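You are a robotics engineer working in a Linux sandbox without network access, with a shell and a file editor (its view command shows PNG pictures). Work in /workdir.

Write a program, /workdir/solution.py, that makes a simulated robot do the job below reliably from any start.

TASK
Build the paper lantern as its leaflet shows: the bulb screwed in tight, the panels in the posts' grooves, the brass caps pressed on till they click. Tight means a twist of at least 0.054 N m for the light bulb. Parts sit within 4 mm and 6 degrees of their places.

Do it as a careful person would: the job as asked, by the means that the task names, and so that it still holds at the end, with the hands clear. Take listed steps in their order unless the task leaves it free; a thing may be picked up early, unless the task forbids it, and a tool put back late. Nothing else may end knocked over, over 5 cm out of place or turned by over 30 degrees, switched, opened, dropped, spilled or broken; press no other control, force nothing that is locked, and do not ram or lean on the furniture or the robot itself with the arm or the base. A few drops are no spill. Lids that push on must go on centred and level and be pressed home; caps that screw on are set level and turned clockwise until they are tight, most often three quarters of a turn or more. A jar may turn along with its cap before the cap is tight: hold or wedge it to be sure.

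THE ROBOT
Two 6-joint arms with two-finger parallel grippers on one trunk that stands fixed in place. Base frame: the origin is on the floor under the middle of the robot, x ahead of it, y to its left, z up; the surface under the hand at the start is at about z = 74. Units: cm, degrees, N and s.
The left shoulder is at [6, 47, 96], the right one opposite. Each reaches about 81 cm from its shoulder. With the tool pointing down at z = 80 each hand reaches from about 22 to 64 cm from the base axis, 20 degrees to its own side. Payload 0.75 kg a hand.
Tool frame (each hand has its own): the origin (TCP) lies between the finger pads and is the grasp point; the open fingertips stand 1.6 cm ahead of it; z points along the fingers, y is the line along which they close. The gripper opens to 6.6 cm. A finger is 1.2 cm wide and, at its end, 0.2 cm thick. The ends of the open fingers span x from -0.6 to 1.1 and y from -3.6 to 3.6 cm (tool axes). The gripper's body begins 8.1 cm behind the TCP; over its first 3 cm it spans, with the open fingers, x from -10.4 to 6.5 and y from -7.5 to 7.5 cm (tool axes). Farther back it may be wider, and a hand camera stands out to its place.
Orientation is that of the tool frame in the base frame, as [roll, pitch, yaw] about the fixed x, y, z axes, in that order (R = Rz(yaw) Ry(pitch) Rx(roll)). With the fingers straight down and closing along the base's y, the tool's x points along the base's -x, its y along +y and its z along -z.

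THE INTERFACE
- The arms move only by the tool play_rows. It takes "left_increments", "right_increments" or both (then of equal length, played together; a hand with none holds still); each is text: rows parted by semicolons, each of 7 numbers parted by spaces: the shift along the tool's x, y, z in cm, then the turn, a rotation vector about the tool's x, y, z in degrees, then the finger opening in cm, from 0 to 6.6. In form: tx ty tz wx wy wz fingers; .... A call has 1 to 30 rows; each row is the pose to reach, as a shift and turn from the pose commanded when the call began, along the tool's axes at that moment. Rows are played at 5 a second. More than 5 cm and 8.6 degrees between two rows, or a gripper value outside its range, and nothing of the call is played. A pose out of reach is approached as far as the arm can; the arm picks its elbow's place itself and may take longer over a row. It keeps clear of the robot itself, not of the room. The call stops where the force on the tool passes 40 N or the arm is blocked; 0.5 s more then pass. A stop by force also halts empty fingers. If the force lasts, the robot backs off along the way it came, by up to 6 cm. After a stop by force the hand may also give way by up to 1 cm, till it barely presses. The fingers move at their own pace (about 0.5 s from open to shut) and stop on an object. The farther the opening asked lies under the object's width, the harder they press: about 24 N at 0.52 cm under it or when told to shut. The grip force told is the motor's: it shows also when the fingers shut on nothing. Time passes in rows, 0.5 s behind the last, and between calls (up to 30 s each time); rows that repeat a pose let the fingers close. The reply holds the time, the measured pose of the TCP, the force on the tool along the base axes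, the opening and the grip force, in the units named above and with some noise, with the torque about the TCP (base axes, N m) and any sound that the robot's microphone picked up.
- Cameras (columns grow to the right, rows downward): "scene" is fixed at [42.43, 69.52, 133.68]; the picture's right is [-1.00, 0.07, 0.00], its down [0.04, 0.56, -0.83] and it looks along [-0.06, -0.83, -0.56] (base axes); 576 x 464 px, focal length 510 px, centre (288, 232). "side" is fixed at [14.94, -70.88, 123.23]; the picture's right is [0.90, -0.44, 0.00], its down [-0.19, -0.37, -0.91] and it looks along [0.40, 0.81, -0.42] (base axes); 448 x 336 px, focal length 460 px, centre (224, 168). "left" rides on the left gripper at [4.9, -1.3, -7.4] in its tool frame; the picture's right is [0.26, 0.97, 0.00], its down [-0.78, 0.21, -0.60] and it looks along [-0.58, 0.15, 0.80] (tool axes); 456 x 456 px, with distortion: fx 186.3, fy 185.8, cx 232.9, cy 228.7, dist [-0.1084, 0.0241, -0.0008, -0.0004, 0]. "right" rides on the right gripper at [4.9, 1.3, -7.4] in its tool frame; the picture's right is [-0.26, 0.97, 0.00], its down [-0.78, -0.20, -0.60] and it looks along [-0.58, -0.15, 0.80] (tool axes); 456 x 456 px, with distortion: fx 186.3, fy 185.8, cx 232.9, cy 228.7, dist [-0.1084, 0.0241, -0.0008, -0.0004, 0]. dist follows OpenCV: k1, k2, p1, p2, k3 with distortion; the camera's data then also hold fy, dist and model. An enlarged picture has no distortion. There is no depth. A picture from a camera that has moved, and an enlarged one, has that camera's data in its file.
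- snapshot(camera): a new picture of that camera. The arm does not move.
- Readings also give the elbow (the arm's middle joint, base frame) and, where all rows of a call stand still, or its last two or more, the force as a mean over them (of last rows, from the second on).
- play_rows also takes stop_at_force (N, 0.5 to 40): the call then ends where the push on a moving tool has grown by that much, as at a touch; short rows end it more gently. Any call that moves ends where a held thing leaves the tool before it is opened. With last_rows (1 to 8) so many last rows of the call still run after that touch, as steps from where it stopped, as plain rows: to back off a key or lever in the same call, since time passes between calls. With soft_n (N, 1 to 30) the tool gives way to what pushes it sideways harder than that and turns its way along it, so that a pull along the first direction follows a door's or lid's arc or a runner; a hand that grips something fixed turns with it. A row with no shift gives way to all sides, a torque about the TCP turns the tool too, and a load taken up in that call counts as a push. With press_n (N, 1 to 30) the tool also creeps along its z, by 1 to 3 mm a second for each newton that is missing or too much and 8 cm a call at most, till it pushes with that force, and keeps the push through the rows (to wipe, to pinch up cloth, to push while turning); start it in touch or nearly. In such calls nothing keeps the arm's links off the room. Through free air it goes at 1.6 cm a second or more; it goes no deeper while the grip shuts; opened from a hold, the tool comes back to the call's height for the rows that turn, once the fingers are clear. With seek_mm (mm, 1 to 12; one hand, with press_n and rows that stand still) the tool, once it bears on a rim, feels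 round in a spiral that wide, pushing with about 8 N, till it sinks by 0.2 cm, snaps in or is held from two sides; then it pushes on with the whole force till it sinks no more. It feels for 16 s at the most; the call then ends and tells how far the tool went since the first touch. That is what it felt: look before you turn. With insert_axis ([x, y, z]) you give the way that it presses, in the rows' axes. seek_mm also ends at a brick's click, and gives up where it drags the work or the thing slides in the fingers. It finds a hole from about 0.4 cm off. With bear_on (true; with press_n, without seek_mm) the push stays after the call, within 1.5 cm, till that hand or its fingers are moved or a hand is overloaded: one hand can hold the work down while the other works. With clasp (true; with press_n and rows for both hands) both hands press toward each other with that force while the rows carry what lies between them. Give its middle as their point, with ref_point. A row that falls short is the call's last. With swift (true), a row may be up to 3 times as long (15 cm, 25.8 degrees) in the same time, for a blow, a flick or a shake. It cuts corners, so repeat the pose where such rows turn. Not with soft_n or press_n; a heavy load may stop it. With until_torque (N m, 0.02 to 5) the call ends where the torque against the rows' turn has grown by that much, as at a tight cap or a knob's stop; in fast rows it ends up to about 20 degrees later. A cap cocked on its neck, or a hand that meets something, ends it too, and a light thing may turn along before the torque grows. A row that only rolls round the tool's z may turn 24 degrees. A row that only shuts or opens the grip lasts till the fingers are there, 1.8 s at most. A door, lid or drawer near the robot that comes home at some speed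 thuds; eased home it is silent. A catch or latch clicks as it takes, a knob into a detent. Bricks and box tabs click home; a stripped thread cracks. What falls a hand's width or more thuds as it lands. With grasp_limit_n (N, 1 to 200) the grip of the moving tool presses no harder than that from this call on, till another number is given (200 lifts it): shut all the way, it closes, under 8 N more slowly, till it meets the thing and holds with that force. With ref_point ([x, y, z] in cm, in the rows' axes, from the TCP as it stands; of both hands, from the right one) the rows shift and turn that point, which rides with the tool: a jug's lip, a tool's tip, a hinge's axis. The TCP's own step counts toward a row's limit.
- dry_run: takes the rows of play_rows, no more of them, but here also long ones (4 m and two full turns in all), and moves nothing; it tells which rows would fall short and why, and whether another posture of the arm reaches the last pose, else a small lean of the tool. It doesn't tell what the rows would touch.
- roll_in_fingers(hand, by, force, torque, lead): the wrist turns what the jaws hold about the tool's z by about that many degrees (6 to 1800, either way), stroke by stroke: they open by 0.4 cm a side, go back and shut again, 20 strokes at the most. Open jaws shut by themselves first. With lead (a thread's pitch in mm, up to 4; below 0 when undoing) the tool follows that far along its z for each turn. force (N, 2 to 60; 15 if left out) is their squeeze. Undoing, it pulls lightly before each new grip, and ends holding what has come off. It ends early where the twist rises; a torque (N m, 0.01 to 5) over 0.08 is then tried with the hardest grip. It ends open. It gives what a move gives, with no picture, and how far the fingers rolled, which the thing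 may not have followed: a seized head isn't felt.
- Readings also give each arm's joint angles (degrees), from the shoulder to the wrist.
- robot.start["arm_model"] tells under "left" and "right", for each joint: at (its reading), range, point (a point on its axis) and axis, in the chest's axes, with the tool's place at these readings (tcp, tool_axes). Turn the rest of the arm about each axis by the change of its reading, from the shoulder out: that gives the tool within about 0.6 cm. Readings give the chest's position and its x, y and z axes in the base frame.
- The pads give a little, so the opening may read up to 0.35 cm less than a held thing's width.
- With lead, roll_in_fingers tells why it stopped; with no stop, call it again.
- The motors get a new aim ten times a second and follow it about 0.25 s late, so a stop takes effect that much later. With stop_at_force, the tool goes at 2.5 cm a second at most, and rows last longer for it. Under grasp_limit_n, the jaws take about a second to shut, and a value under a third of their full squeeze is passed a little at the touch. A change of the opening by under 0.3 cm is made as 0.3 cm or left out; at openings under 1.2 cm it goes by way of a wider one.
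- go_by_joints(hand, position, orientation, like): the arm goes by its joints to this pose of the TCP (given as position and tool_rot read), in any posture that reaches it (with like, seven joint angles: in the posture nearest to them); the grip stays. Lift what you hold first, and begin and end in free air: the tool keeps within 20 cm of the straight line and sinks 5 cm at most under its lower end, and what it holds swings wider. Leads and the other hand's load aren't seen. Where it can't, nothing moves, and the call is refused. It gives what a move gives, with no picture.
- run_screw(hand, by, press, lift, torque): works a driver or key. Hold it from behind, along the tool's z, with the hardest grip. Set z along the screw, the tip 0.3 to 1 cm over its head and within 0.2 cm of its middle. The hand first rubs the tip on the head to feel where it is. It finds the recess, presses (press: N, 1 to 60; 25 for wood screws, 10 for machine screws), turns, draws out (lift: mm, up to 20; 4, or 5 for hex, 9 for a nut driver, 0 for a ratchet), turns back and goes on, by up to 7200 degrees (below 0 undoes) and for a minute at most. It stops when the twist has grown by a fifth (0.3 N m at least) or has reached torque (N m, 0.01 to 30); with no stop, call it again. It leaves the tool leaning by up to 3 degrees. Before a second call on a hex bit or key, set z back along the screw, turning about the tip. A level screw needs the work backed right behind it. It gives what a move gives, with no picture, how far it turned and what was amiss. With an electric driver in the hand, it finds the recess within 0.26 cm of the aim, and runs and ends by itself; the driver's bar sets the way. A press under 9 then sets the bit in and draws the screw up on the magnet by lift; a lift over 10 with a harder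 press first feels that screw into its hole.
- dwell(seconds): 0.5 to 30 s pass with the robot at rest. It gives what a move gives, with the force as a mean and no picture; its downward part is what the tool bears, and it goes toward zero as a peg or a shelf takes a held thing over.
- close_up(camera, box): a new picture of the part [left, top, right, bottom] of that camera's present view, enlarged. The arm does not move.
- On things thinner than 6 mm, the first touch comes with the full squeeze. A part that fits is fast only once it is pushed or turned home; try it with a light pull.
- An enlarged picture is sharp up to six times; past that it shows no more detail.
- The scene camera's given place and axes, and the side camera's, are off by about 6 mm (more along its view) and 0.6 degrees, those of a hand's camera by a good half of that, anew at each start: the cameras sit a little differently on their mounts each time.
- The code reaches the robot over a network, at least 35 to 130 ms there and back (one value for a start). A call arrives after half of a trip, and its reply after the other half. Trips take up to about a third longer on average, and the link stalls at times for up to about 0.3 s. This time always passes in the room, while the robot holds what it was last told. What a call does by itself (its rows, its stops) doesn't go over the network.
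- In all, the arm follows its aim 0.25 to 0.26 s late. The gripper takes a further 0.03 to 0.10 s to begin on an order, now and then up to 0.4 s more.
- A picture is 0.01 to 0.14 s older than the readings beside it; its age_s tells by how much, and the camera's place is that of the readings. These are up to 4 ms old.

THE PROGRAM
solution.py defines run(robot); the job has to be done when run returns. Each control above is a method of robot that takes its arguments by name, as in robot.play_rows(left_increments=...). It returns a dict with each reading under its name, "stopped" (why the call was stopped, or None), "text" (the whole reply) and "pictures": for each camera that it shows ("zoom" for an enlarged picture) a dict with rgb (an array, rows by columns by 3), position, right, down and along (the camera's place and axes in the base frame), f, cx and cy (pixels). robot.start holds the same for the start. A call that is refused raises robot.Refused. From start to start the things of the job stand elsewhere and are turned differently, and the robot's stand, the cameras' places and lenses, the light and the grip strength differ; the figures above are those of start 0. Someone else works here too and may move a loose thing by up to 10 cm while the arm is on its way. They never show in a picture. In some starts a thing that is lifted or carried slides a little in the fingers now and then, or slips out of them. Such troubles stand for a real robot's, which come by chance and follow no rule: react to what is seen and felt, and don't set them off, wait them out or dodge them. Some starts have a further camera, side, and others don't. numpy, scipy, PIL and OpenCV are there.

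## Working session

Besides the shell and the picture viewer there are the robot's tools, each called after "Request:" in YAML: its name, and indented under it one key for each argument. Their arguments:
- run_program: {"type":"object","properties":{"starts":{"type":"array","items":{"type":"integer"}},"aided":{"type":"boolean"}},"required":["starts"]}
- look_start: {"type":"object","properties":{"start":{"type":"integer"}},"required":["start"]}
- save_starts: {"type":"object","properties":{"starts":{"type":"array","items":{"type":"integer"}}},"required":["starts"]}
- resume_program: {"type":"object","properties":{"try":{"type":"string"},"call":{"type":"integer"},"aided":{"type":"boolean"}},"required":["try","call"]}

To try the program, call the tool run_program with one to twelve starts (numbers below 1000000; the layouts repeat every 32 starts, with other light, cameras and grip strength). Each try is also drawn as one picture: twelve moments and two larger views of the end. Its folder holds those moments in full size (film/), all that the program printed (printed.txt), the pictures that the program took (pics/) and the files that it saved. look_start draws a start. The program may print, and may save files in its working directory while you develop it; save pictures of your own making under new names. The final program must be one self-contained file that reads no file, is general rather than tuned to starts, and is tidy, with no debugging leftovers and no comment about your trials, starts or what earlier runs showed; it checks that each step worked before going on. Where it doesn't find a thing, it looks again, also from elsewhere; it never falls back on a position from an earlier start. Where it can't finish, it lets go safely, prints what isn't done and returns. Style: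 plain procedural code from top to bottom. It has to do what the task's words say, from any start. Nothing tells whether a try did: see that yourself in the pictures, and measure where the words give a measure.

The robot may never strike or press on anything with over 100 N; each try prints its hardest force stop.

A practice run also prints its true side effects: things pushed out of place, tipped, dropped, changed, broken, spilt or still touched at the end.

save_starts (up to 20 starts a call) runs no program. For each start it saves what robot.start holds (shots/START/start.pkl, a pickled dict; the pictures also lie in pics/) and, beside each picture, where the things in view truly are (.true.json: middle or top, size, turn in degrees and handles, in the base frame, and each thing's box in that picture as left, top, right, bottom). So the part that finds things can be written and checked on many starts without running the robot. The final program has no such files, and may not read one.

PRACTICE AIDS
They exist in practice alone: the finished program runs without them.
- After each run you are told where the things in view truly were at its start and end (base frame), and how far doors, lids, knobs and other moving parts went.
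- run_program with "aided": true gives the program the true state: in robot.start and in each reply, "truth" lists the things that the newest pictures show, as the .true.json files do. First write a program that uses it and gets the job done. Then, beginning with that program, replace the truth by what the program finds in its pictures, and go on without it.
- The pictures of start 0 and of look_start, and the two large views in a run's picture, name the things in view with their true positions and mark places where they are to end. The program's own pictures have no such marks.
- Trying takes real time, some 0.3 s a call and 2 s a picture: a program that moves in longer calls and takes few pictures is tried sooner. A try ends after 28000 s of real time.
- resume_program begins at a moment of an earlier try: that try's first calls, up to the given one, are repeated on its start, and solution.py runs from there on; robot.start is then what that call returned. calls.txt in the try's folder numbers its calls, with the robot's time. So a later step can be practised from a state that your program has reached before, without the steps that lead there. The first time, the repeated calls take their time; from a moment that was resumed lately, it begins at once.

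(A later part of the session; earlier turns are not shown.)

```bash
cd /workdir && cat src/g_finding.py
```

```text
# ---------------------------------------------------------------- finding the parts: by colour, then by edges

KIT = ["base", "bulb", "frame"] + [f"{kind} {k}" for kind in ("post", "panel", "cap") for k in (1, 2, 3, 4)]
DARK, ORANGE, BRASS, PALE, WHITE = range(5)
LEAST_MERIT = {"racks": 0.72, "base": 0.8, "frame": 0.8, "bulb": 0.8, "post": 0.8, "cap": 0.92}
LOOKALIKES = {"racks": ["racks"], "base": ["frame"], "frame": ["base"], "bulb": ["base", "panel"], "cap": ["cap"],
              "post": ["post", "panel"]}
LYING = {"cap": shift(-1.35, 0, 0.85) @ turn_y(90 * DEG), "bulb": shift(-3.6, 0, 0.8) @ turn_y(79 * DEG)}


def grid_points(xs, ys, zs):
    return np.stack(combinations(xs, ys, zs), 1).astype(float)


def rim_points(x, y, z):
    points = grid_points(np.linspace(-x, x, 5), np.linspace(-y, y, 5), [z])
    return points[(np.abs(points[:, 0]) == x) | (np.abs(points[:, 1]) == y)]


def all_round(count, period=2 * np.pi):
    return np.arange(count) * period / count


def colour_pattern(kind):
    """How a part may rest on the table, and probes (points, colour, weight) that tell it by its colours.

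    The very first point is one that must show its colour.
    """
    if kind == "base":
        return turn_z(all_round(9, np.pi / 2)), [
            (grid_points([0, -0.8, 0.8], [0, -0.8, 0.8], [4]), PALE, 0.4), (rim_points(6.4, 6.4, 1.6), DARK, 0.7),
            (rim_points(8.8, 8.8, 1.2), DARK, -0.4)]
    if kind == "frame":
        return turn_z(all_round(18, np.pi)), [
            (grid_points([0, -2.5, 2.5], [0], [4]), DARK, 0.3), (rim_points(5.9, 5.9, 0.6), DARK, 0.8),
            (rim_points(7.8, 7.8, 0.5), DARK, -0.4), (grid_points([-2, 2], [-2.4, 0, 2.4], [0]), DARK, -0.25)]
    if kind == "racks":
        slots = [12, 16, 20, 24]
        return turn_z(np.arange(-6, 7, 2) * DEG), [
            (grid_points([0], [2.6, -2.6, 7.8, -7.8], [12, 3, 6, 9, 15, 16.8]), ORANGE, 0.7),
            (grid_points([0], [2.6, -2.6, 7.8, -7.8], [0.5, 18.6]), ORANGE, -0.1),
            (grid_points([-2.4, 0, 2.4], [-10.4, -5.2, 0, 5.2, 10.4], [6, 14]), ORANGE, -0.3),
            (np.r_[grid_points(slots, [2.2, 4.5, 6.8], [13.5]), grid_points(slots, [-0.1, 9.1], [4, 8, 12])], ORANGE, 0.6),
            (grid_points([10, 18, 26], [-1.8, 10.8], [6, 15]), ORANGE, -0.2)]
    if kind == "post":
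        return np.r_[turn_z(all_round(60)) @ shift(-8, 0, 0.8) @ turn_y(90 * DEG), turn_z(all_round(6, np.pi / 2))], [
            (grid_points([0], [0], [8, 0.5, 3, 5.5, 10.5, 13, 15, 16.8]), ORANGE, 1.1),
            (np.r_[grid_points([0], [-2, 2], [1, 5, 10, 15]), grid_points([0], [0], [-1.5])], ORANGE, -0.6)]
    if kind == "bulb":
        return turn_z(all_round(24)) @ LYING[kind], [
            (np.r_[grid_points([0], [0], [3.6, 2.3, 6.6]), grid_points([0], [-1.1, 1.1], [3.6, 5.6])], WHITE, 1.0),
            (np.r_[grid_points([0], [-2.7, 2.7], [2, 5.5]), grid_points([0], [0], [-1, 8.8])], WHITE, -0.6),
            (grid_points([0], [-1.3, 1.3], [0.4]), WHITE, -0.2)]
    return np.r_[turn_z(all_round(24)) @ LYING[kind], [np.eye(4)]], [
        (np.r_[grid_points([0], [0], [1.35, 0.4, 2.3]), grid_points([0], [-0.55, 0.55], [0.25, 1, 1.85])], BRASS, 1.1),
        (np.r_[grid_points([0], [-1.5, 1.5], [0.3, 1.3, 2.3]), grid_points([0], [0], [-0.9, 3.5])], BRASS, -0.6)]


def colour_layers(rgb):
    """Redness, yellowness and brightness, which shade changes little."""
    logs = np.log(cv2.GaussianBlur(rgb, (0, 0), 0.7).astype(np.float32) + 10)
    return np.array([logs[..., 0] - logs[..., 1], logs[..., 1] - logs[..., 2], logs.mean(2)])


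def colour_maps(view):
    """For each colour of the kit, how much each pixel has it. They are judged against the wood of the table."""
    layers = colour_layers(view["rgb"])
    wood = (np.abs(layers[0] - 0.15) < 0.09) & (np.abs(layers[1] - 0.25) < 0.11) & (layers[2] > 4)
    table = np.median(layers[:, wood], axis=1) if wood.mean() > 0.03 else np.array([0.15, 0.25, 4.8])
    red, yellow, bright = layers - table[:, None, None]

    def over(value, softness):
        return np.clip(0.5 + value / softness, 0, 1)

    pale = over(-0.045 - red, 0.05) * over(-0.04 - yellow, 0.07)
    return np.array([
        over(1.1 * red - yellow - 0.1, 0.06) * over(red + 0.125, 0.04) * over(0.07 - yellow, 0.1) * over(0.3 - bright, 0.4),
        over(red - 0.11, 0.07) * over(1.5 * red + 0.08 - yellow, 0.1) * over(yellow, 0.1),
        over(yellow - 1.5 * red - 0.15, 0.12) * over(yellow - 0.14, 0.1),
        pale * over(bright + 0.45, 0.3), pale * over(bright - 0.12, 0.25)])


def covered(cell, view, bodies):
    """Which pixels of an enlarged picture show one of the bodies."""
    pixels = grid_points(np.arange(1, view["size"][0], 3), np.arange(1, view["size"][1], 3), [1])
    ends = np.c_[(pixels[:, :2] - view["centre"]) / view["focal"], pixels[:, 2]] * 300
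    hit = np.zeros(len(ends), bool)
    for body, boxes in bodies:
        camera = inverse(body) @ pose_of(cell, view["camera"])
        hit |= blocked(apply(camera, ends), camera[:3, 3], boxes)
    coarse = hit.reshape(len(range(1, view["size"][0], 3)), -1).T.astype(np.uint8)
    return cv2.resize(coarse, view["size"].tolist(), interpolation=cv2.INTER_NEAREST) > 0


def unexplained_colours(cell, view, kind):
    """The picture's colour maps without the known things that look like a kind of part."""
    known = [(pose_of(cell, name), shape_of(name)["boxes"]) for name in parts(cell, *LOOKALIKES[kind])
             if name not in cell["lost"]]
    known = grown(known, 0.45) + grown(cell["scenery"][:2], 1.5) * (kind != "cap")
    return colour_maps(view) * ~covered(cell, view, known + [(pose, boxes[:1]) for pose, boxes in cell["scenery"][2:]] * (kind == "cap"))


def colour_at(cell, view, colour_map, points):
    """How much of a colour the picture shows at points of the room; nothing where they lie outside it."""
    seen = apply(inverse(pose_of(cell, view["camera"])), points)
    pixels = np.clip(to_pixels(view, seen) + 0.5, 0, view["size"] - 1).astype(int)
    return colour_map[pixels[..., 1], pixels[..., 0]] * inside_picture(view, seen, 0)


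def colour_score(cell, view, maps, probes, poses):
    return sum(weight * colour_at(cell, view, maps[colour], apply(poses, points)).mean(-1)
               for points, colour, weight in probes)


def colour_guesses(cell, view, maps, kind, places):
    """Poses of a part at the places on the table, with how well each suits the picture's colours; best first."""
    rests, probes = colour_pattern(kind)
    middles = np.unique(apply(rests, probes[0][0][0]).round(), axis=0)
    places = places[colour_at(cell, view, maps[probes[0][1]], places[:, None] + middles).max(1) > 0.3]
    scores = np.array([colour_score(cell, view, maps, probes, shift(*places.T) @ rest) for rest in rests])
    rest, place = np.unravel_index(np.argsort(-scores.ravel())[:6000], scores.shape)
    return shift(*places[place].T) @ rests[rest], scores[rest, place], places[place]


def enter_part(cell, camera, name, pose):
    """Enters a part about where a camera shows it."""
    if name == "base" and name in cell["poses"]:
        pose = max(pose @ turn_z(all_round(4)), key=lambda turned: turned[:3, 0] @ cell["poses"][name][:3, 0])
    corners = corners_of_shape(shape_of(name), pose)
    axes, error = inverse(pose) @ shift(*corners.mean(0)), min(0.3 + 0.05 * np.ptp(corners, axis=0).max(), 1.2)
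    set_frame(cell, name, pose, doubt((8, 8, 0.02), (0.1, 0.1, 40), axes) + doubt(0.03, 2) * (kind_of(name) in LYING))
    rows = relation(cell, camera, name)[1]
    near = doubt((error, error, 50), (200, 200, 2 if name == "racks" else 9), axes)
    absorb(cell, rows, rows @ cell["doubt"] @ rows.T + PICTURE_DOUBT, np.linalg.inv(near))
    if kind_of(name) == "post":
        cell["unread"][name] = np.zeros(2)


def fill_racks(cell):
    for name, place in SLOTS.items():
        loose = doubt((0.15, 0.08, 0.03), (2, 0.15, 0.7)) if "panel" in name else doubt((0.08, 0.08, 0.03), (0.5, 0.5, 2))
        set_frame(cell, name, place, loose, "racks")
    cell["unread"] = {post: np.zeros(2) for post in parts(cell, "post")}


def examine(cell, camera, name, guess, spot):
    """Takes a close picture of a guess, and enters the part if both its edges and its colours are there."""
    kind, corners = kind_of(name), corners_of_shape(shape_of(name), guess)
    view = take_view(cell, camera, round_about(np.r_[corners, corners + 15 * Z * (name == "racks")], 1.8))
    maps, probes = unexplained_colours(cell, view, kind), colour_pattern(kind)[1]
    steps = np.arange(-2, 2.1, 0.2) * (1.7 if name == "racks" else 1)
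    places = grid_points(spot[0] + steps, spot[1] + steps, [TABLE])
    poses, scores, _ = colour_guesses(cell, view, maps, kind, places)
    poses, best, best_merit = poses[scores > max(0.3, scores.max(initial=0) - 0.4)], None, LEAST_MERIT[kind]
    for _ in range(12):
        if len(poses) == 0:
            break
        trial = copy_of(cell)
        enter_part(trial, camera, name, poses[0])
        quality = measure(trial, view, name, least_count=36) or 0
        merit = quality + 0.5 * colour_score(trial, view, maps, probes, pose_of(trial, name))
        middle = corners_of(trial, name).mean(0)[None] * (1, 1, 0) + TABLE * Z
        if quality and merit > best_merit and free_places(trial, middle, 0.3, [name, *cell["lost"]], False)[0]:
            best, best_merit = trial, merit
        poses = poses[np.trace(poses[:, :3, :3] @ poses[0, :3, :3].T, axis1=1, axis2=2) < 1 + 2 * np.cos(20 * DEG)]
    if best and name == "racks":
        set_frame(cell, name, best["poses"][name], doubt((0.3, 0.3, 0.03), (0.1, 0.1, 1)))
    elif best:
        cell.update(best, arms=cell["arms"])
    return best is not None


def free_places(cell, places, radius, without, scenery=True):
    """Which places on the table have no known thing within a radius."""
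    poses, halves = box_list(GROUND[1:] + cell["scenery"] * scenery + loose_bodies(cell, without))
    local = ((places[:, None, None] + 1.2 * Z - poses[:, None, :3, 3]) @ poses[:, :3, :3])[:, :, 0]
    return np.linalg.norm(np.maximum(np.abs(local) - halves, 0), axis=2).min(1) > radius


def search_view(cell, camera, missing, places):
    """Looks for the missing parts in one camera's picture of these places. Gives those that are still missing."""
    view = take_view(cell, camera, places)
    missing = list(missing)
    for kind in dict.fromkeys(kind_of(name) for name in missing):
        poses, scores, spots = colour_guesses(cell, view, unexplained_colours(cell, view, kind), kind,
                                              places[free_places(cell, places, 0.5, missing)])
        left, misses = scores > 0.42, 0
        while left.any() and misses < 3 and kind in map(kind_of, missing):
            best, name = np.argmax(left), next(name for name in missing if kind_of(name) == kind)
            if examine(cell, camera, name, poses[best], spots[best]):
                missing.remove(name)
            else:
                misses += 1
            left &= np.linalg.norm(spots - spots[best], axis=1) > (2.4 if kind == "cap" else 5)
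    return missing


def in_sight(cell, camera, points, name=None):
    """Which points, of the room or within a part, a camera sees, and not from too far."""
    pose = pose_of(cell, camera)
    seen = apply(inverse(pose), points)
    lens = cell["lenses"][camera]
    sighted = inside_picture(lens, seen, 20) & (np.linalg.norm(seen, axis=1) < lens["focal"][0] / 3.6)
    for body, boxes in screens(cell, camera, name):
        sighted &= ~blocked(apply(inverse(body), points), apply(inverse(body), pose[:3, 3]), boxes)
    return sighted


def bench(cell):
    """The places on the table where a part of the kit may be."""
    if "racks" in cell["poses"]:
        return apply(pose_of(cell, "racks"), grid_points(np.arange(-9, 42, 0.5), np.arange(-49, 28, 0.5), [0]))
    return grid_points(np.arange(23, 72, 0.5), np.arange(-62, 48, 0.5), [TABLE])


def fixed_cameras(cell):
    return [camera for camera in cell["lenses"] if camera.split()[0] not in HANDS]


def free_hands(cell):
    return [hand for hand in HANDS if not cell["arms"][hand]["holds"]]


def nearest_free_hand(cell, name):
    middle = pose_of(cell, name)[:3, 3]
    return min(free_hands(cell), key=lambda hand: np.linalg.norm(pose_of(cell, hand)[:3, 3] - middle))


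def find_parts(cell, missing, near=None, rounds=10):
    """Searches the table, or its part near a point, for parts. Gives those that were not found."""
    places = bench(cell)
    places = places if near is None else places[np.linalg.norm(places - near, axis=1) < 16]
    samples = cell["random"].permutation(places)[::20]
    samples = samples[free_places(cell, samples, 1, missing)] + Z
    unseen = np.ones(len(samples))
    cameras = fixed_cameras(cell) if near is None else sorted(cell["lenses"], key=lambda camera: np.linalg.norm(
        pose_of(cell, camera)[:3, 3] - near) / cell["lenses"][camera]["focal"][0])
    for turn in range((len(cameras) + rounds) * (len(samples) > 0)):
        if not missing:
            break
        if turn < len(cameras):
            camera = cameras[turn]
        else:
            target = samples[cell["random"].choice(len(samples), p=unseen / unseen.sum())]
            options = [(hand, q) for hand in free_hands(cell) for q in viewpoints(cell, hand, target, (28, 48), 4, count=20)]
            if not options:
                continue
            hand, q = max(options, key=lambda option: unseen @ in_sight(
                imagine_at(cell, *option), option[0] + " camera", samples))
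            if not go_look(cell, hand, q):
                continue
            camera = hand + " camera"
        sighted = in_sight(cell, camera, samples)
        if sighted.any():
            unseen[sighted] *= 0.15 if turn >= len(cameras) else 0.5
            missing = search_view(cell, camera, missing, places[cKDTree(samples[sighted]).query(places)[0] < 5])
    return missing


def locate_racks(cell):
    """Looks at the row of posts from its side, which tells best where the racks are, and enters what stands in them."""
    rack = pose_of(cell, "racks")
    fronts = apply(rack, grid_points([-1.5], [-10, -5, 0, 5, 10], [3, 10, 19]))

    def worth(option):
        trial, camera = imagine_at(cell, *option), option[0] + " camera"
        sight = unit(fronts.mean(0) - pose_of(trial, camera)[:3, 3])
        return in_sight(trial, camera, fronts).mean() + 0.5 * sight @ rack[:3, 0] - joint_travel(cell, *option) / 600

    options = [(hand, q) for hand in HANDS for q in viewpoints(cell, hand, fronts.mean(0), (26, 42), 4.5)]
    hand, q = max(options, key=worth, default=(None, None))
    insist(hand and go_look(cell, hand, q), "no free way")
    trial = dict(copy_of(cell), scenery=[])
    for name in ["racks", *SLOTS]:
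        del trial["poses"][name]
    insist(examine(trial, hand + " camera", "racks", rack, rack[:3, 3]), "the racks are not seen")
    fill_racks(trial)
    set_scenery(trial)
    shown = round_about(np.concatenate([corners_of(trial, name) for name in SLOTS]), 1)
    seen = look(trial, hand + " camera", list(SLOTS), shown)
    insist(sum((seen[post] or 0) > 0.55 for post in parts(trial, "post")) >= 3, "the posts are not seen")
    cell.update(trial, arms=cell["arms"])


def check_cameras(cell):
    """Learns where the fixed cameras really are. One that does not show the base as expected is given up."""
    racks = round_about(np.concatenate([corners_of(cell, name) for name in SLOTS]), 1)
    for camera in fixed_cameras(cell):
        if look(cell, camera, ["base"], round_about(corners_of(cell, "base"), 2.5))["base"]:
            look(cell, camera, list(SLOTS), racks)
        elif point_doubt(cell, camera, "base", [(0, 0, 0)]) > 0.5 and len(fixed_cameras(cell)) > 1:
            del cell["lenses"][camera]


def is_at(cell, name, pose, parent):
    """Looks whether a lost part is at this pose on a parent, and enters it there if so."""
    lost = {key: cell[key][name] for key in ("poses", "parents", "lost")}
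    set_frame(cell, name, pose, doubt(0.15, 2), parent)
    points = shape_of(name)["boxes"][0]
    for helper in (None, nearest_free_hand(cell, name)):
        if (sharpen(cell, name, parent, points, 0.05, [name], helper, rounds=2)[name] or 0) > 0.6:
            return True
        set_frame(cell, name, pose, doubt(0.15, 2), parent)
    for key, value in lost.items():
        cell[key][name] = value
    return False


def find_turned(cell):
    """Looks whether the base is still about where it was, but turned, and enters it so if it is."""
    inner = apply(pose_of(cell, "base"), rim_points(6, 6, BASE_TOP + 0.2))
    for camera in sorted(cell["lenses"], key=lambda camera: -in_sight(cell, camera, inner, "base").mean())[:2]:
        view, trials = take_view(cell, camera, round_about(corners_of(cell, "base"), 3.5)), []
        for angle in np.arange(-45, 31, 15) * DEG:
            trial = copy_of(cell)
            turn_frame(trial, "base", angle)
            loosen(trial, "base", doubt((0.4, 0.4, 0.02), (0.1, 0.1, 6)))
            trials.append((measure(trial, view, "base", least_count=220) or 0, trial))
        quality, trial = max(trials, key=lambda option: option[0])
        if quality > 0.52:
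            cell.update(trial, arms=cell["arms"])
            cell["lost"].pop("base", None)
            return True
    return False


def locate_lost(cell):
    """Seeks each lost part where it last rested, near where it was lost, and then anywhere."""
    for name, spot in list(cell["lost"].items()):
        if not (find_turned(cell) if name == "base" else name in cell["rested"] and is_at(cell, name, *cell["rested"][name])):
            insist(kind_of(name) in LOOKALIKES and not (find_parts(cell, [name], spot, 5) and find_parts(cell, [name])),
                   f"{name} is not found")
        if name in cell["unread"]:
            read_grooves(cell)


def check_places(cell, names):
    """Looks with the fixed cameras whether parts are still where they were, and seeks those that are not."""
    for name in names:
        points, quality = round_about(corners_of(cell, name), 1.5), None
        inner = (corners_of(cell, name) + corners_of(cell, name).mean(0)) / 2
        for camera in fixed_cameras(cell):
            if not quality and in_sight(cell, camera, inner, name).mean() > 0.7:
                quality = look(cell, camera, [name], points)[name]
        if quality == 0:
            lose(cell, name)
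    locate_lost(cell)


def set_scenery(cell):
    """Keeps the arms off what is no part of the job: the leaflets behind the kit and the other kits beside it."""
    if "racks" not in cell["poses"]:
        cell["scenery"], cell["ceiling"] = [], [(np.eye(4), np.array([((22, -90, 70), (90, 90, 93)),
                                                                       ((66, -90, 70), (90, 90, 108))], float))]
        return
    rack = pose_of(cell, "racks")
    leaning = np.array([((0, 0, 0), (12, 100, 34))], float)
    cell["scenery"] = [(rack @ shift(33.7, -25, 0) @ turn_y(28 * DEG), leaning),
                       (rack @ shift(28.5, -149, 0) @ turn_y(28 * DEG), leaning),
                       (rack, np.array([((-1, -110, 0), (20, -43.2, 8.6)), ((-2, -110, 0), (20.7, -42.7, 1.7)),
                                        ((-9, -110, 0), (-1, -53, 5)), ((-1.8, -36.6, 0), (2.7, -32.5, 2)),
                                        ((2.5, 15.2, 0), (26, 38, 5.5)), ((-9, 32, 0), (34, 90, 12))], float))]
    cell["ceiling"] = []


# ---------------------------------------------------------------- which way the posts' grooves face
# Of two opposite sides of a post, just one is grooved. So each side that is seen tells about one axis.

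def sides_in_view(cell, view, name):
    """For each side of a post, rows of three pixels: on its middle line and on the strips beside a groove there."""
    pose, _, _, hiding = sighting(cell, view["camera"], name)
    sides = []
    for turn in turn_z(all_round(4)):
        side = pose @ turn
        points = edge_samples(view, GROOVE_LINE, side, [(turn.T @ body, boxes) for body, boxes in grown(hiding, 0.4)])[0]
        eye = inverse(side)[:3, 3]
        width = 0.6 * np.cos(heading(eye)) * view["focal"][0] / np.linalg.norm(eye - 9 * Z)
        points = points[np.full(len(points), width > 4 and abs(heading(eye)) < 55 * DEG)]
        sides.append(to_pixels(view, apply(side, points[:, None] + np.outer((0, -0.55, 0.55), Y))))
    return sides


def note_grooves(cell, view, name):
    """Adds a picture's evidence on a post's grooves; with enough of it, turns the post's axes to face them."""
    signs, red = cell["unread"][name].copy(), np.log(cv2.GaussianBlur(view["rgb"], (0, 0), 0.7)[..., 0] + 10.0)
    for k, pixels in enumerate(sides_in_view(cell, view, name)):
        if len(pixels):
            columns, rows = np.clip(pixels + 0.5, 0, view["size"] - 1).astype(int).T
            darker = np.median((red[rows[1:], columns[1:]] - red[rows[0], columns[0]]).min(0))
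            signs[k % 2] += np.clip((darker - 0.22) / 0.18, -1, 1) * min(len(pixels) / 25, 1) * (1 if k < 2 else -1)
    cell["unread"][name] = signs
    if np.abs(signs).min() > 0.7:
        turn_frame(cell, name, heading(np.sign(signs)) - np.pi / 4)
        del cell["unread"][name]


def read_grooves(cell):
    for _ in range(8):
        posts = list(cell["unread"])
        if not posts:
            return
        shown = round_about(np.concatenate([corners_of(cell, post) for post in posts]), 0.5)
        options = [(hand, q) for hand in free_hands(cell) for q in viewpoints(cell, hand, shown.mean(0), (16, 36), 3, count=25)]
        worth = []
        for hand, q in options:
            trial = imagine_at(cell, hand, q)
            view = imagine_view(trial, hand + " camera", shown)
            news = [min(len(pixels) / 30, 1) for post in posts for k, pixels in enumerate(sides_in_view(trial, view, post))
                    if abs(cell["unread"][post][k % 2]) <= 0.7]
            worth.append(sum(news) - joint_travel(cell, hand, q) / 200)
        hand, q = options[np.argmax(worth)] if options else (None, None)
        if hand and go_look(cell, hand, q):
            view = take_view(cell, hand + " camera", shown)
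            for post in [post for post in posts if measure(cell, view, post, leeway_of(cell, post))]:
                note_grooves(cell, view, post)
    insist(not cell["unread"], "the grooves of the posts are not seen")
```

```bash
cd /workdir && cat src/h_grips.py src/b_shapes.py
```

```text
# ---------------------------------------------------------------- ways to hold the parts
# A grip is a pose of the tool in the part's axes. A cap that is taken askew turns as the fingers
# shut, so each grip has a second pose for when it is held. Ease is the opposite of cost.

BACK, SPARE, LIFT = 4.5, 0.9, 4.5
LAST_RESORT = 15.0
SLANT = {"bulb": 0.55, "cap": 0.12}


def grip_set(kind, grips, cost, width, squeeze=200, held=None):
    body = [(grips, np.concatenate([body_boxes(hand) for hand in HANDS]))]
    keep = gaps(body, box_list([(np.eye(4), SHAPES[kind]["boxes"])])) > 0.7
    return {"taken": grips[keep], "held": (grips if held is None else held)[keep], "cost": cost[keep],
            "width": (width + 0 * cost)[keep], "squeeze": squeeze}


def base_grips():
    azimuth, lean = combinations(all_round(24), np.array([0, 15, 30, 45, 57]) * DEG)
    low_edge = FINGER_TIP * np.cos(lean) + 0.6 * np.sin(lean)
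    grips = shift(0, 0, BASE_TOP + 0.4 + low_edge) @ tool_turn(azimuth, lean) @ shift(-0.3, 0, 0)
    grips[:, :2, 3] -= 0.5 * grips[:, :2, 2]
    return grip_set("base", grips, (lean / (35 * DEG)) ** 2, 3.15)


def post_grips():
    height, azimuth, lean = combinations([8, 9.5, 11, 12.5, 14], all_round(4), np.arange(-60, 71, 10) * DEG)
    cost = ((height - 9) / 4) ** 2 + ((np.abs(lean) - 40 * DEG) / (30 * DEG)) ** 2 + 1.0 * (lean <= 0)
    return grip_set("post", shift(0, 0, height) @ tool_turn(azimuth, lean) @ shift(-0.3, 0, 0), cost, 1.6)


def panel_grips():
    along, azimuth, lean = combinations(np.arange(-3.75, 3.8, 0.75), all_round(2), np.arange(-70, 71, 10) * DEG)
    grips = turn_z(azimuth) @ shift(along, 0, PANEL_HEIGHT - 0.3) @ tool_turn(0, lean) @ shift(-0.3, 0, 0)
    return grip_set("panel", grips, (along / 3.5) ** 2 + (lean / (60 * DEG)) ** 2 + 0.5 * (lean < -20 * DEG), 0.5)


def frame_grips():
    azimuth, lean = combinations(all_round(2), np.arange(-30, 61, 10) * DEG)
    grips = shift(0, 0, HANDLE_TOP - 0.6) @ tool_turn(azimuth, lean) @ shift(-0.3, 0, 0)
    return grip_set("frame", grips, ((lean - 15 * DEG) / (35 * DEG)) ** 2, 1.22)


def round_grips(kind, heights, pulls, skews):
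    """Grips all round a body of revolution; and, for one that lies, grips that are askew to it."""
    leans = np.arange(-130, 131, 10) * DEG
    sideways = all_round(24)[np.abs(np.sin(all_round(24))) < SLANT[kind]]
    height, azimuth, lean, skew = np.c_[combinations(heights, all_round(24), leans, [0]),
                                        combinations(heights, sideways, leans, np.array(skews) * DEG)]
    width = 2 * np.interp(height + 0.5, *SHAPES[kind]["profile"].T[::-1]) + 2 * np.abs(skew)
    grips = tool_turn(azimuth, lean) @ shift(-0.3, 0, -np.interp(height, heights, pulls))
    return shift(0, 0, height), skew, grips, width


def cap_grips():
    middle, skew, grips, width = round_grips("cap", [1.3], [0.95], np.r_[-120:-14:15, 15:121:15])
    endways = np.abs(skew) > 50 * DEG
    return grip_set("cap", middle @ turn_x(skew) @ grips, (wrap(skew, np.pi / 2) / (20 * DEG)) ** 2 + 2 * endways,
                    np.where(endways, 2.7 + 0.4 * np.abs(np.cos(skew)), width),
                    held=middle @ turn_x(endways * np.sign(skew) * np.pi / 2) @ grips)


def bulb_grips():
    middle, skew, grips, width = round_grips("bulb", [1.0, 2.5, 3.9, 5.3], [0.9, 0.65, 0.45, 0.4], [-30, -15, 15, 30])
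    cost = (skew / (15 * DEG)) ** 2 + ((middle[:, 2, 3] - 4.8) / 2.5) ** 2
    return grip_set("bulb", middle @ turn_x(skew) @ grips, cost, width, 12)


GRIPS = {"base": base_grips(), "post": post_grips(), "panel": panel_grips(), "frame": frame_grips(),
         "cap": cap_grips(), "bulb": bulb_grips()}


def clearance(cell, hand, tools, opening, fixed):
    """The room that an arm has at these tool poses. The fingertips may come right down to the table."""
    base = shoulder(cell, hand)
    bodies = arm_bodies(hand, link_poses(base, posture(base, tools)), opening)
    lowered = np.concatenate([shift(0, 0, -0.8) @ fixed[0][:1], fixed[0][1:]]), fixed[1]
    return np.minimum(gaps(bodies[:-2], fixed, 2.0) - 0.5, gaps(bodies[-2:], lowered, 1.5))


def reach_ease(cell, hand, tools, rise, least_elbow):
    """How far from the limits of its joints an arm is at these tool poses, above them and behind them."""
    qs = posture(shoulder(cell, hand), np.array([tools, shift(0, 0, rise) @ tools, tools @ shift(0, 0, -BACK)]))
    bend = np.minimum(joint_room(qs), qs[..., 2] - least_elbow).min(0) / DEG
    lean = np.arccos(np.clip(-tools[..., 2, 2], -1, 1)) / DEG
    costs = (np.maximum(15 - bend, 0) / 8) ** 2 + (lean / 70) ** 4 + LAST_RESORT * ((bend < 1) | (lean > 78))
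    return np.where((bend > -2) & (lean < 82), -costs, -np.inf)


def passing_room(cell, hand, name, tools, widths, rise, most):
    """The least room that an arm has as it comes to and leaves each of the first so many different tool poses."""
    keys = (tools.reshape(-1, 16) @ np.sin(np.arange(1, 17) ** 2) + widths).round(10)
    _, first, same_as = np.unique(keys, return_index=True, return_inverse=True)
    fixed, free = room(cell, [name]), np.full(len(first), -1.0)
    free[np.argsort(first)[:most]] = 1.5
    for up, back in ((0, 0), (0, 0.5), (0, 1), (0.33, 0), (0.66, 0), (1, 0)):
        left = first[free > -0.3]
        if len(left):
            passing = shift(0, 0, up * rise) @ tools[left] @ shift(0, 0, -back * BACK)
            here = clearance(cell, hand, passing, widths[left] + SPARE * (up == 0), fixed)
            free[same_as[left]] = np.minimum(free[same_as[left]], here)
    return free[same_as]


def ease(cell, hand, name, places, state, before, rise=LIFT, most=1200):
    """For each place of a part and each grip, how easily a hand comes and goes there, added to an ease before.

    Only the most promising at each place are tried for room; with most = 0, what stands in the way is disregarded.
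    """
    grips, widths = GRIPS[kind_of(name)][state], GRIPS[kind_of(name)]["width"]
    if holder_of(cell, name):
        grips, widths = inverse(cell["poses"][name])[None], np.array([cell["arms"][hand]["width"]])
    result = np.zeros((len(places), len(grips))) + before
    slant, down = np.abs(places[:, 2, :3] @ grips[:, :3, 1].T), places[:, 2, :3] @ grips[:, :3, 2].T < -0.2
    level = slant < (0.6 if len(grips) == 1 else SLANT.get(kind_of(name), 0.12))
    place, grip = np.nonzero(np.isfinite(result) & down & level)
    tools = places[place] @ grips[grip]
    reach = reach_ease(cell, hand, tools, rise, 25 * DEG if state == "taken" else 35 * DEG)
    score = result[place, grip] + reach - (slant[place, grip] / 0.25) ** 2
    best = np.lexsort((-score, place))
    best = best[np.isfinite(score[best])]
    rank = np.arange(len(best)) - np.searchsorted(place[best], place[best])
    best = best[np.argsort(2 * np.log1p(rank) - score[best])]
    free = passing_room(cell, hand, name, tools[best], widths[grip[best]], rise, most) if most else np.full(len(best), 1.5)
    best, free = best[free > -0.3], free[free > -0.3]
    result[:] = -np.inf
    result[place[best], grip[best]] = score[best] - (np.maximum(1.2 - free, 0) / 0.6) ** 2 - LAST_RESORT * (free < 0.1)
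    return result


def as_if_loose(cell, name):
    return dict(cell, parents={**cell["parents"], name: None})


def lift_for(cell, name):
    """How far a part has to be lifted to be free."""
    return RISE[kind_of(name)] if cell["parents"][name] == "base" else LIFT


def ease_of_taking(cell, hand, name):
    """For each grip, how easily a hand takes a part where it is. Grips like those tried before count less."""
    if holder_of(cell, name):
        return np.array([0 if holder_of(cell, name) == hand else -np.inf])
    grips, pose = GRIPS[kind_of(name)], pose_of(cell, name)
    repeats = sum(np.linalg.norm((pose @ grips["taken"] - tool) * (3, 3, 3, 1), axis=(1, 2)) < 2
                  for by, tool in cell["tried"] if by == hand and np.linalg.norm((tool - pose)[:3, 3]) < 15)
    return ease(cell, hand, name, pose[None], "taken", -grips["cost"] - 3 * repeats, lift_for(cell, name))[0]


def best_move(cell, name, places, costs=0, rise=LIFT):
    """The easiest way to carry a part to one of the places: its ease, the hand, the grip's and the place's index."""
    moves = []
    for hand in HANDS:
        before = ease_of_taking(cell, hand, name) - np.reshape(costs, (-1, 1))
        scores = ease(cell, hand, name, places, "held", before, rise)
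        place, grip = np.unravel_index(np.argmax(scores), scores.shape)
        moves.append((scores[place, grip], hand, grip, place))
    return max(moves, key=lambda move: move[0])


# ---------------------------------------------------------------- where the parts belong, in the base's axes

GROOVE_TOP = POST_TOP - BASE_TOP
OVER_PINS = GROOVE_TOP + 2.6
BULB_TIGHT, BULB_LEAD = 3.04, 0.28


def post_place(corner):
    """A post at a corner, its grooves facing its neighbours."""
    return shift(*PITCH * CORNERS[corner], HOLE_FLOOR) @ turn_z(np.pi + corner * np.pi / 2)


def panel_place(side, flip=0, along=0, across=0, height=0, swing=0, end=1):
    """A panel on a side. One of its ends is shifted toward its post and outward; the other swings out."""
    return (turn_z(side * np.pi / 2) @ shift(end * (PANEL_HALF + along), PITCH + across, BASE_TOP + height)
            @ turn_z(-end * swing) @ shift(-end * PANEL_HALF, 0, 0) @ turn_z(flip * np.pi))


# In the leaflet's order: for each seat of a kind, the poses at which a hand may let go of the part.
GOALS = {"bulb": [shift(0, 0, SOCKET_TOP - 0.9) @ turn_z(all_round(24))],
         "post": [post_place(corner)[None] for corner in range(4)],
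         "panel": [panel_place(side, np.arange(6) % 2, height=np.repeat([0, 2, 4], 2)) for side in range(4)],
         "frame": [shift(0, 0, POST_TOP) @ turn_z(all_round(4))],
         "cap": [shift(x, y, POST_TOP + PLATE) @ turn_z(all_round(24)) for x, y in PITCH * CORNERS]}
RISE = {"bulb": LIFT, "post": LIFT, "panel": OVER_PINS, "frame": LIFT, "cap": 3.0}


def seat(cell, local):
    """Carries a pose, or a stack of them, from the base's axes to the room's."""
    return pose_of(cell, "base") @ local


def drop_costs(goals):
    return goals[:, 2, 3] - goals[0, 2, 3]


# ---------------------------------------------------------------- the shapes of the parts
# A shape has lines (two ends and the normals of the two faces that meet there), perhaps the profile
# of a turned body, and boxes (low and high corner) that it fills. Each part stands on its z = 0.

CORNERS = np.array([(1, 1), (-1, 1), (-1, -1), (1, -1)])
PITCH = 5.44
BASE_TOP, HOLE_FLOOR, SOCKET_TOP = 2.8, 0.8, 4.78
POST_SHOULDER, POST_TIP = 15.48, 17.6
PANEL_HALF, PANEL_HEIGHT = 4.9, 13.4
PLATE, HANDLE_LOW, HANDLE_TOP = 1.0, 3.22, 4.63
POST_TOP = HOLE_FLOOR + POST_SHOULDER
KNOB, KNOB_HEIGHT = 0.85, 1.85
SLOTS = {**{f"post {k + 1}": shift(0, y, 0) for k, y in enumerate((-7.8, -2.6, 2.6, 7.8))},
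         **{f"panel {k + 1}": flat_pose(x, 4.5, np.pi / 2, 0.4) for k, x in enumerate((12, 16, 20, 24))}}


def outline(points, normal):
    points = np.array(points, float)
    return [(start, end, normal, normal) for start, end in zip(points, np.roll(points, -1, 0))]


def circle(x, y, z, radius, normal=Z):
    angles = np.arange(20) * np.pi / 10
    return outline([(x + 1.008 * radius * np.cos(a), y + 1.008 * radius * np.sin(a), z) for a in angles], normal)


def prism(points, low, high):
    """The edges of an upright prism whose cross-section runs anticlockwise."""
    points = np.c_[points, np.zeros(len(points))]
    ends = np.roll(points, -1, 0)
    normals = unit(np.cross(ends - points, Z))
    lines = []
    for start, end, normal, before in zip(points, ends, normals, np.roll(normals, 1, 0)):
        lines.append((start + high * Z, end + high * Z, normal, Z))
        lines.append((start + low * Z, end + low * Z, normal, -Z))
        if np.cross(before, normal)[2] > 0:
            lines.append((start + low * Z, start + high * Z, before, normal))
    return lines


def block(x, y, low, high):
    return (-x, -y, low), (x, y, high)


def make_shape(lines, solid, profile=None, more_boxes=()):
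    return {"lines": np.array(lines, float).reshape(-1, 4, 3), "solid": np.array(solid, float).reshape(-1, 2, 3),
            "profile": None if profile is None else np.array(profile, float),
            "boxes": np.array(list(solid) + list(more_boxes), float).reshape(-1, 2, 3)}


def base_shape():
    lines = prism(7.0 * CORNERS, 0.035, 2.71) + circle(0, 0, SOCKET_TOP, 0.935)
    for corner in CORNERS:
        lines += outline(np.c_[PITCH * corner + 0.84 * CORNERS, [BASE_TOP] * 4], Z)
    socket = [(1.59, BASE_TOP), (1.59, SOCKET_TOP - 0.05), (0.9, SOCKET_TOP - 0.05)]
    return make_shape(lines, [block(7, 7, 0, BASE_TOP - 0.03)], socket, [block(1.5, 1.5, BASE_TOP, SOCKET_TOP)])


def post_shape(grooved=True):
    """The grooves face the post's own +x and +y."""
    half = [(0.8, -0.8)] + grooved * [(0.8, -0.303), (0.4, -0.303), (0.4, 0.303), (0.8, 0.303)]
    section = half + [(0.8, 0.8)] + [(y, x) for x, y in half[::-1]] + [(-0.8, -0.8)]
    pin = [(0.355, POST_SHOULDER), (0.355, 17.1), (0.164, POST_TIP), (0, POST_TIP)]
    return make_shape(prism(section, 0, POST_SHOULDER), [block(0.8, 0.8, 0, POST_SHOULDER)], pin,
                      [block(0.33, 0.33, POST_SHOULDER, POST_TIP)])


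def panel_shape():
    """The panel's own x runs along its width."""
    lines = prism(CORNERS * (PANEL_HALF, 0.25), 0, PANEL_HEIGHT)
    window = np.array([(4.23 * a, 0, PANEL_HEIGHT / 2 + 6.02 * b) for a, b in CORNERS])
    for start, end in zip(window, np.roll(window, -1, 0)):
        inward = unit(np.cross(end - start, Y))
        lines.append((start, end, inward, inward))
    lines += outline(window + 0.25 * Y, Y) + outline(window - 0.25 * Y, -Y)
    return make_shape(lines, [], None, [block(PANEL_HALF, 0.25, 0, PANEL_HEIGHT)])


def frame_shape():
    """The handle runs along the frame's own x."""
    lines = prism(6.7 * CORNERS, 0, PLATE) + prism(4.125 * CORNERS[::-1], 0, PLATE)
    lines += prism(CORNERS * (5.74, 0.61), HANDLE_LOW, HANDLE_TOP)
    boxes = [block(5.74, 0.61, HANDLE_LOW, HANDLE_TOP)]
    for a, b in CORNERS:
        lines += circle(PITCH * a, PITCH * b, PLATE, 0.425) + circle(PITCH * a, PITCH * b, 0, 0.425, -Z)
    for low, high in ((4.125, 6.7), (-6.7, -4.125)):
        boxes += [((low, -6.7, 0), (high, 6.7, PLATE)), ((-6.7, low, 0), (6.7, high, PLATE)),
                  ((0.9 * (low + high) / 2 - 0.6, -0.5, PLATE), (0.9 * (low + high) / 2 + 0.6, 0.5, HANDLE_LOW))]
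    return make_shape(lines, boxes)


def racks_shape():
    """The racks of the posts and the panels. They are known by the outlines of what stands in them."""
    lines, solid = [], []
    for name, place in SLOTS.items():
        half, top = ((0.8, 0.8), POST_SHOULDER) if "post" in name else ((0.25, PANEL_HALF), PANEL_HEIGHT + 0.4)
        lines += prism(place[:2, 3] + CORNERS * half, 2.2, top)
        solid.append((np.r_[place[:2, 3] - half, 0], np.r_[place[:2, 3] + half, top]))
    wood = [block(2.05, 10.6, 0, 2.2), ((9.9, -1, 0), (26.1, 10, 0.4)), ((10.8, 0.5, 0.4), (25.2, 8.5, 2.5))]
    return dict(make_shape(lines, solid), boxes=np.array(wood))


def cap_shape():
    profile = [(0, 0), (0.76, 0), (0.85, 0.09), (0.85, 1.19), (0.6, 1.39), (0.85, 1.85), (0.62, 2.34), (0.05, 2.71),
               (0, 2.71)]
    return make_shape(circle(0, 0, 0, 0.49, -Z), [], profile, [block(0.8, 0.8, 0, 2.6)])


def bulb_shape():
    profile = [(0, 0), (0.3, 0.07), (0.62, 0.3), (0.78, 0.55), (0.78, 1.76), (1.14, 1.76), (1.29, 2.3), (1.47, 3.63),
               (1.74, 4.87), (1.74, 5.84), (1.25, 6.9), (0.45, 7.33), (0, 7.38)]
    return make_shape([], [], profile, [block(0.75, 0.75, 0, 1.76), block(1.35, 1.35, 1.76, 3.6),
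                                        block(1.65, 1.65, 3.6, 7.2)])


SHAPES = {"base": base_shape(), "post": post_shape(), "panel": panel_shape(), "frame": frame_shape(),
          "cap": cap_shape(), "bulb": bulb_shape(), "racks": racks_shape()}
PLAIN_POST = post_shape(False)
GROOVE_LINE = make_shape([((0.8, 0, 2.5), (0.8, 0, POST_SHOULDER - 0.3), X, X)], [])


def kind_of(name):
    return name.rstrip("0123456789 ")


def shape_of(name):
    return SHAPES[kind_of(name)]


# ---------------------------------------------------------------- the shape of an arm

FINGER_TIP = 1.55
TIPS = np.array([0.3, 0, FINGER_TIP])
HAND_BODY = np.array([((-2.5, -7.5, -11.2), (3.2, 7.5, -8.1)), ((-3, -3, -18), (3.5, 3, -11.2)),
                      ((-10.8, -2.6, -15), (-2.5, 2.6, -9))])
CAMERA_STALK = np.array([((3.2, 0.1, -10), (6.3, 2.5, -6.3))])
ARM_LINKS = {1: [((-2.5, -3.5, 0), (2.5, 3.5, 30)), ((-2.5, -3.5, 27), (9, 3.5, 33))],
             2: [((-2.6, -3.3, 0), (2.6, 3.3, 30))], 4: [((-2.8, -3, -2.5), (2.8, 3, 4))]}


def mirrored(boxes):
    return np.sort(boxes * (1, -1, 1), axis=1)


def finger_bodies(tool, opening, slices=(0, 0.5, 1.2, 2.4, 4.2, 9.7)):
    """Both fingers as steps: they widen and thicken from the tip back."""
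    finger = np.array([((-0.3 - 0.31 * taper, 0, FINGER_TIP - back),
                        (0.9 + 0.34 * taper, 0.2 + 0.33 * taper, FINGER_TIP - front))
                       for front, back, taper in zip(slices, slices[1:], np.minimum(slices[1:], 6.6))])
    return [(tool @ shift(0, opening / 2, 0), finger), (tool @ shift(0, -opening / 2, 0), mirrored(finger))]


def body_boxes(hand):
    return np.concatenate([HAND_BODY, CAMERA_STALK if hand == "right" else mirrored(CAMERA_STALK)])


def arm_bodies(hand, links, opening):
    """The arm as bodies: each a pose with the boxes that it carries."""
    return ([(links[k], np.array(boxes, float)) for k, boxes in ARM_LINKS.items()]
            + [(links[6], body_boxes(hand))] + finger_bodies(links[6], opening))
```

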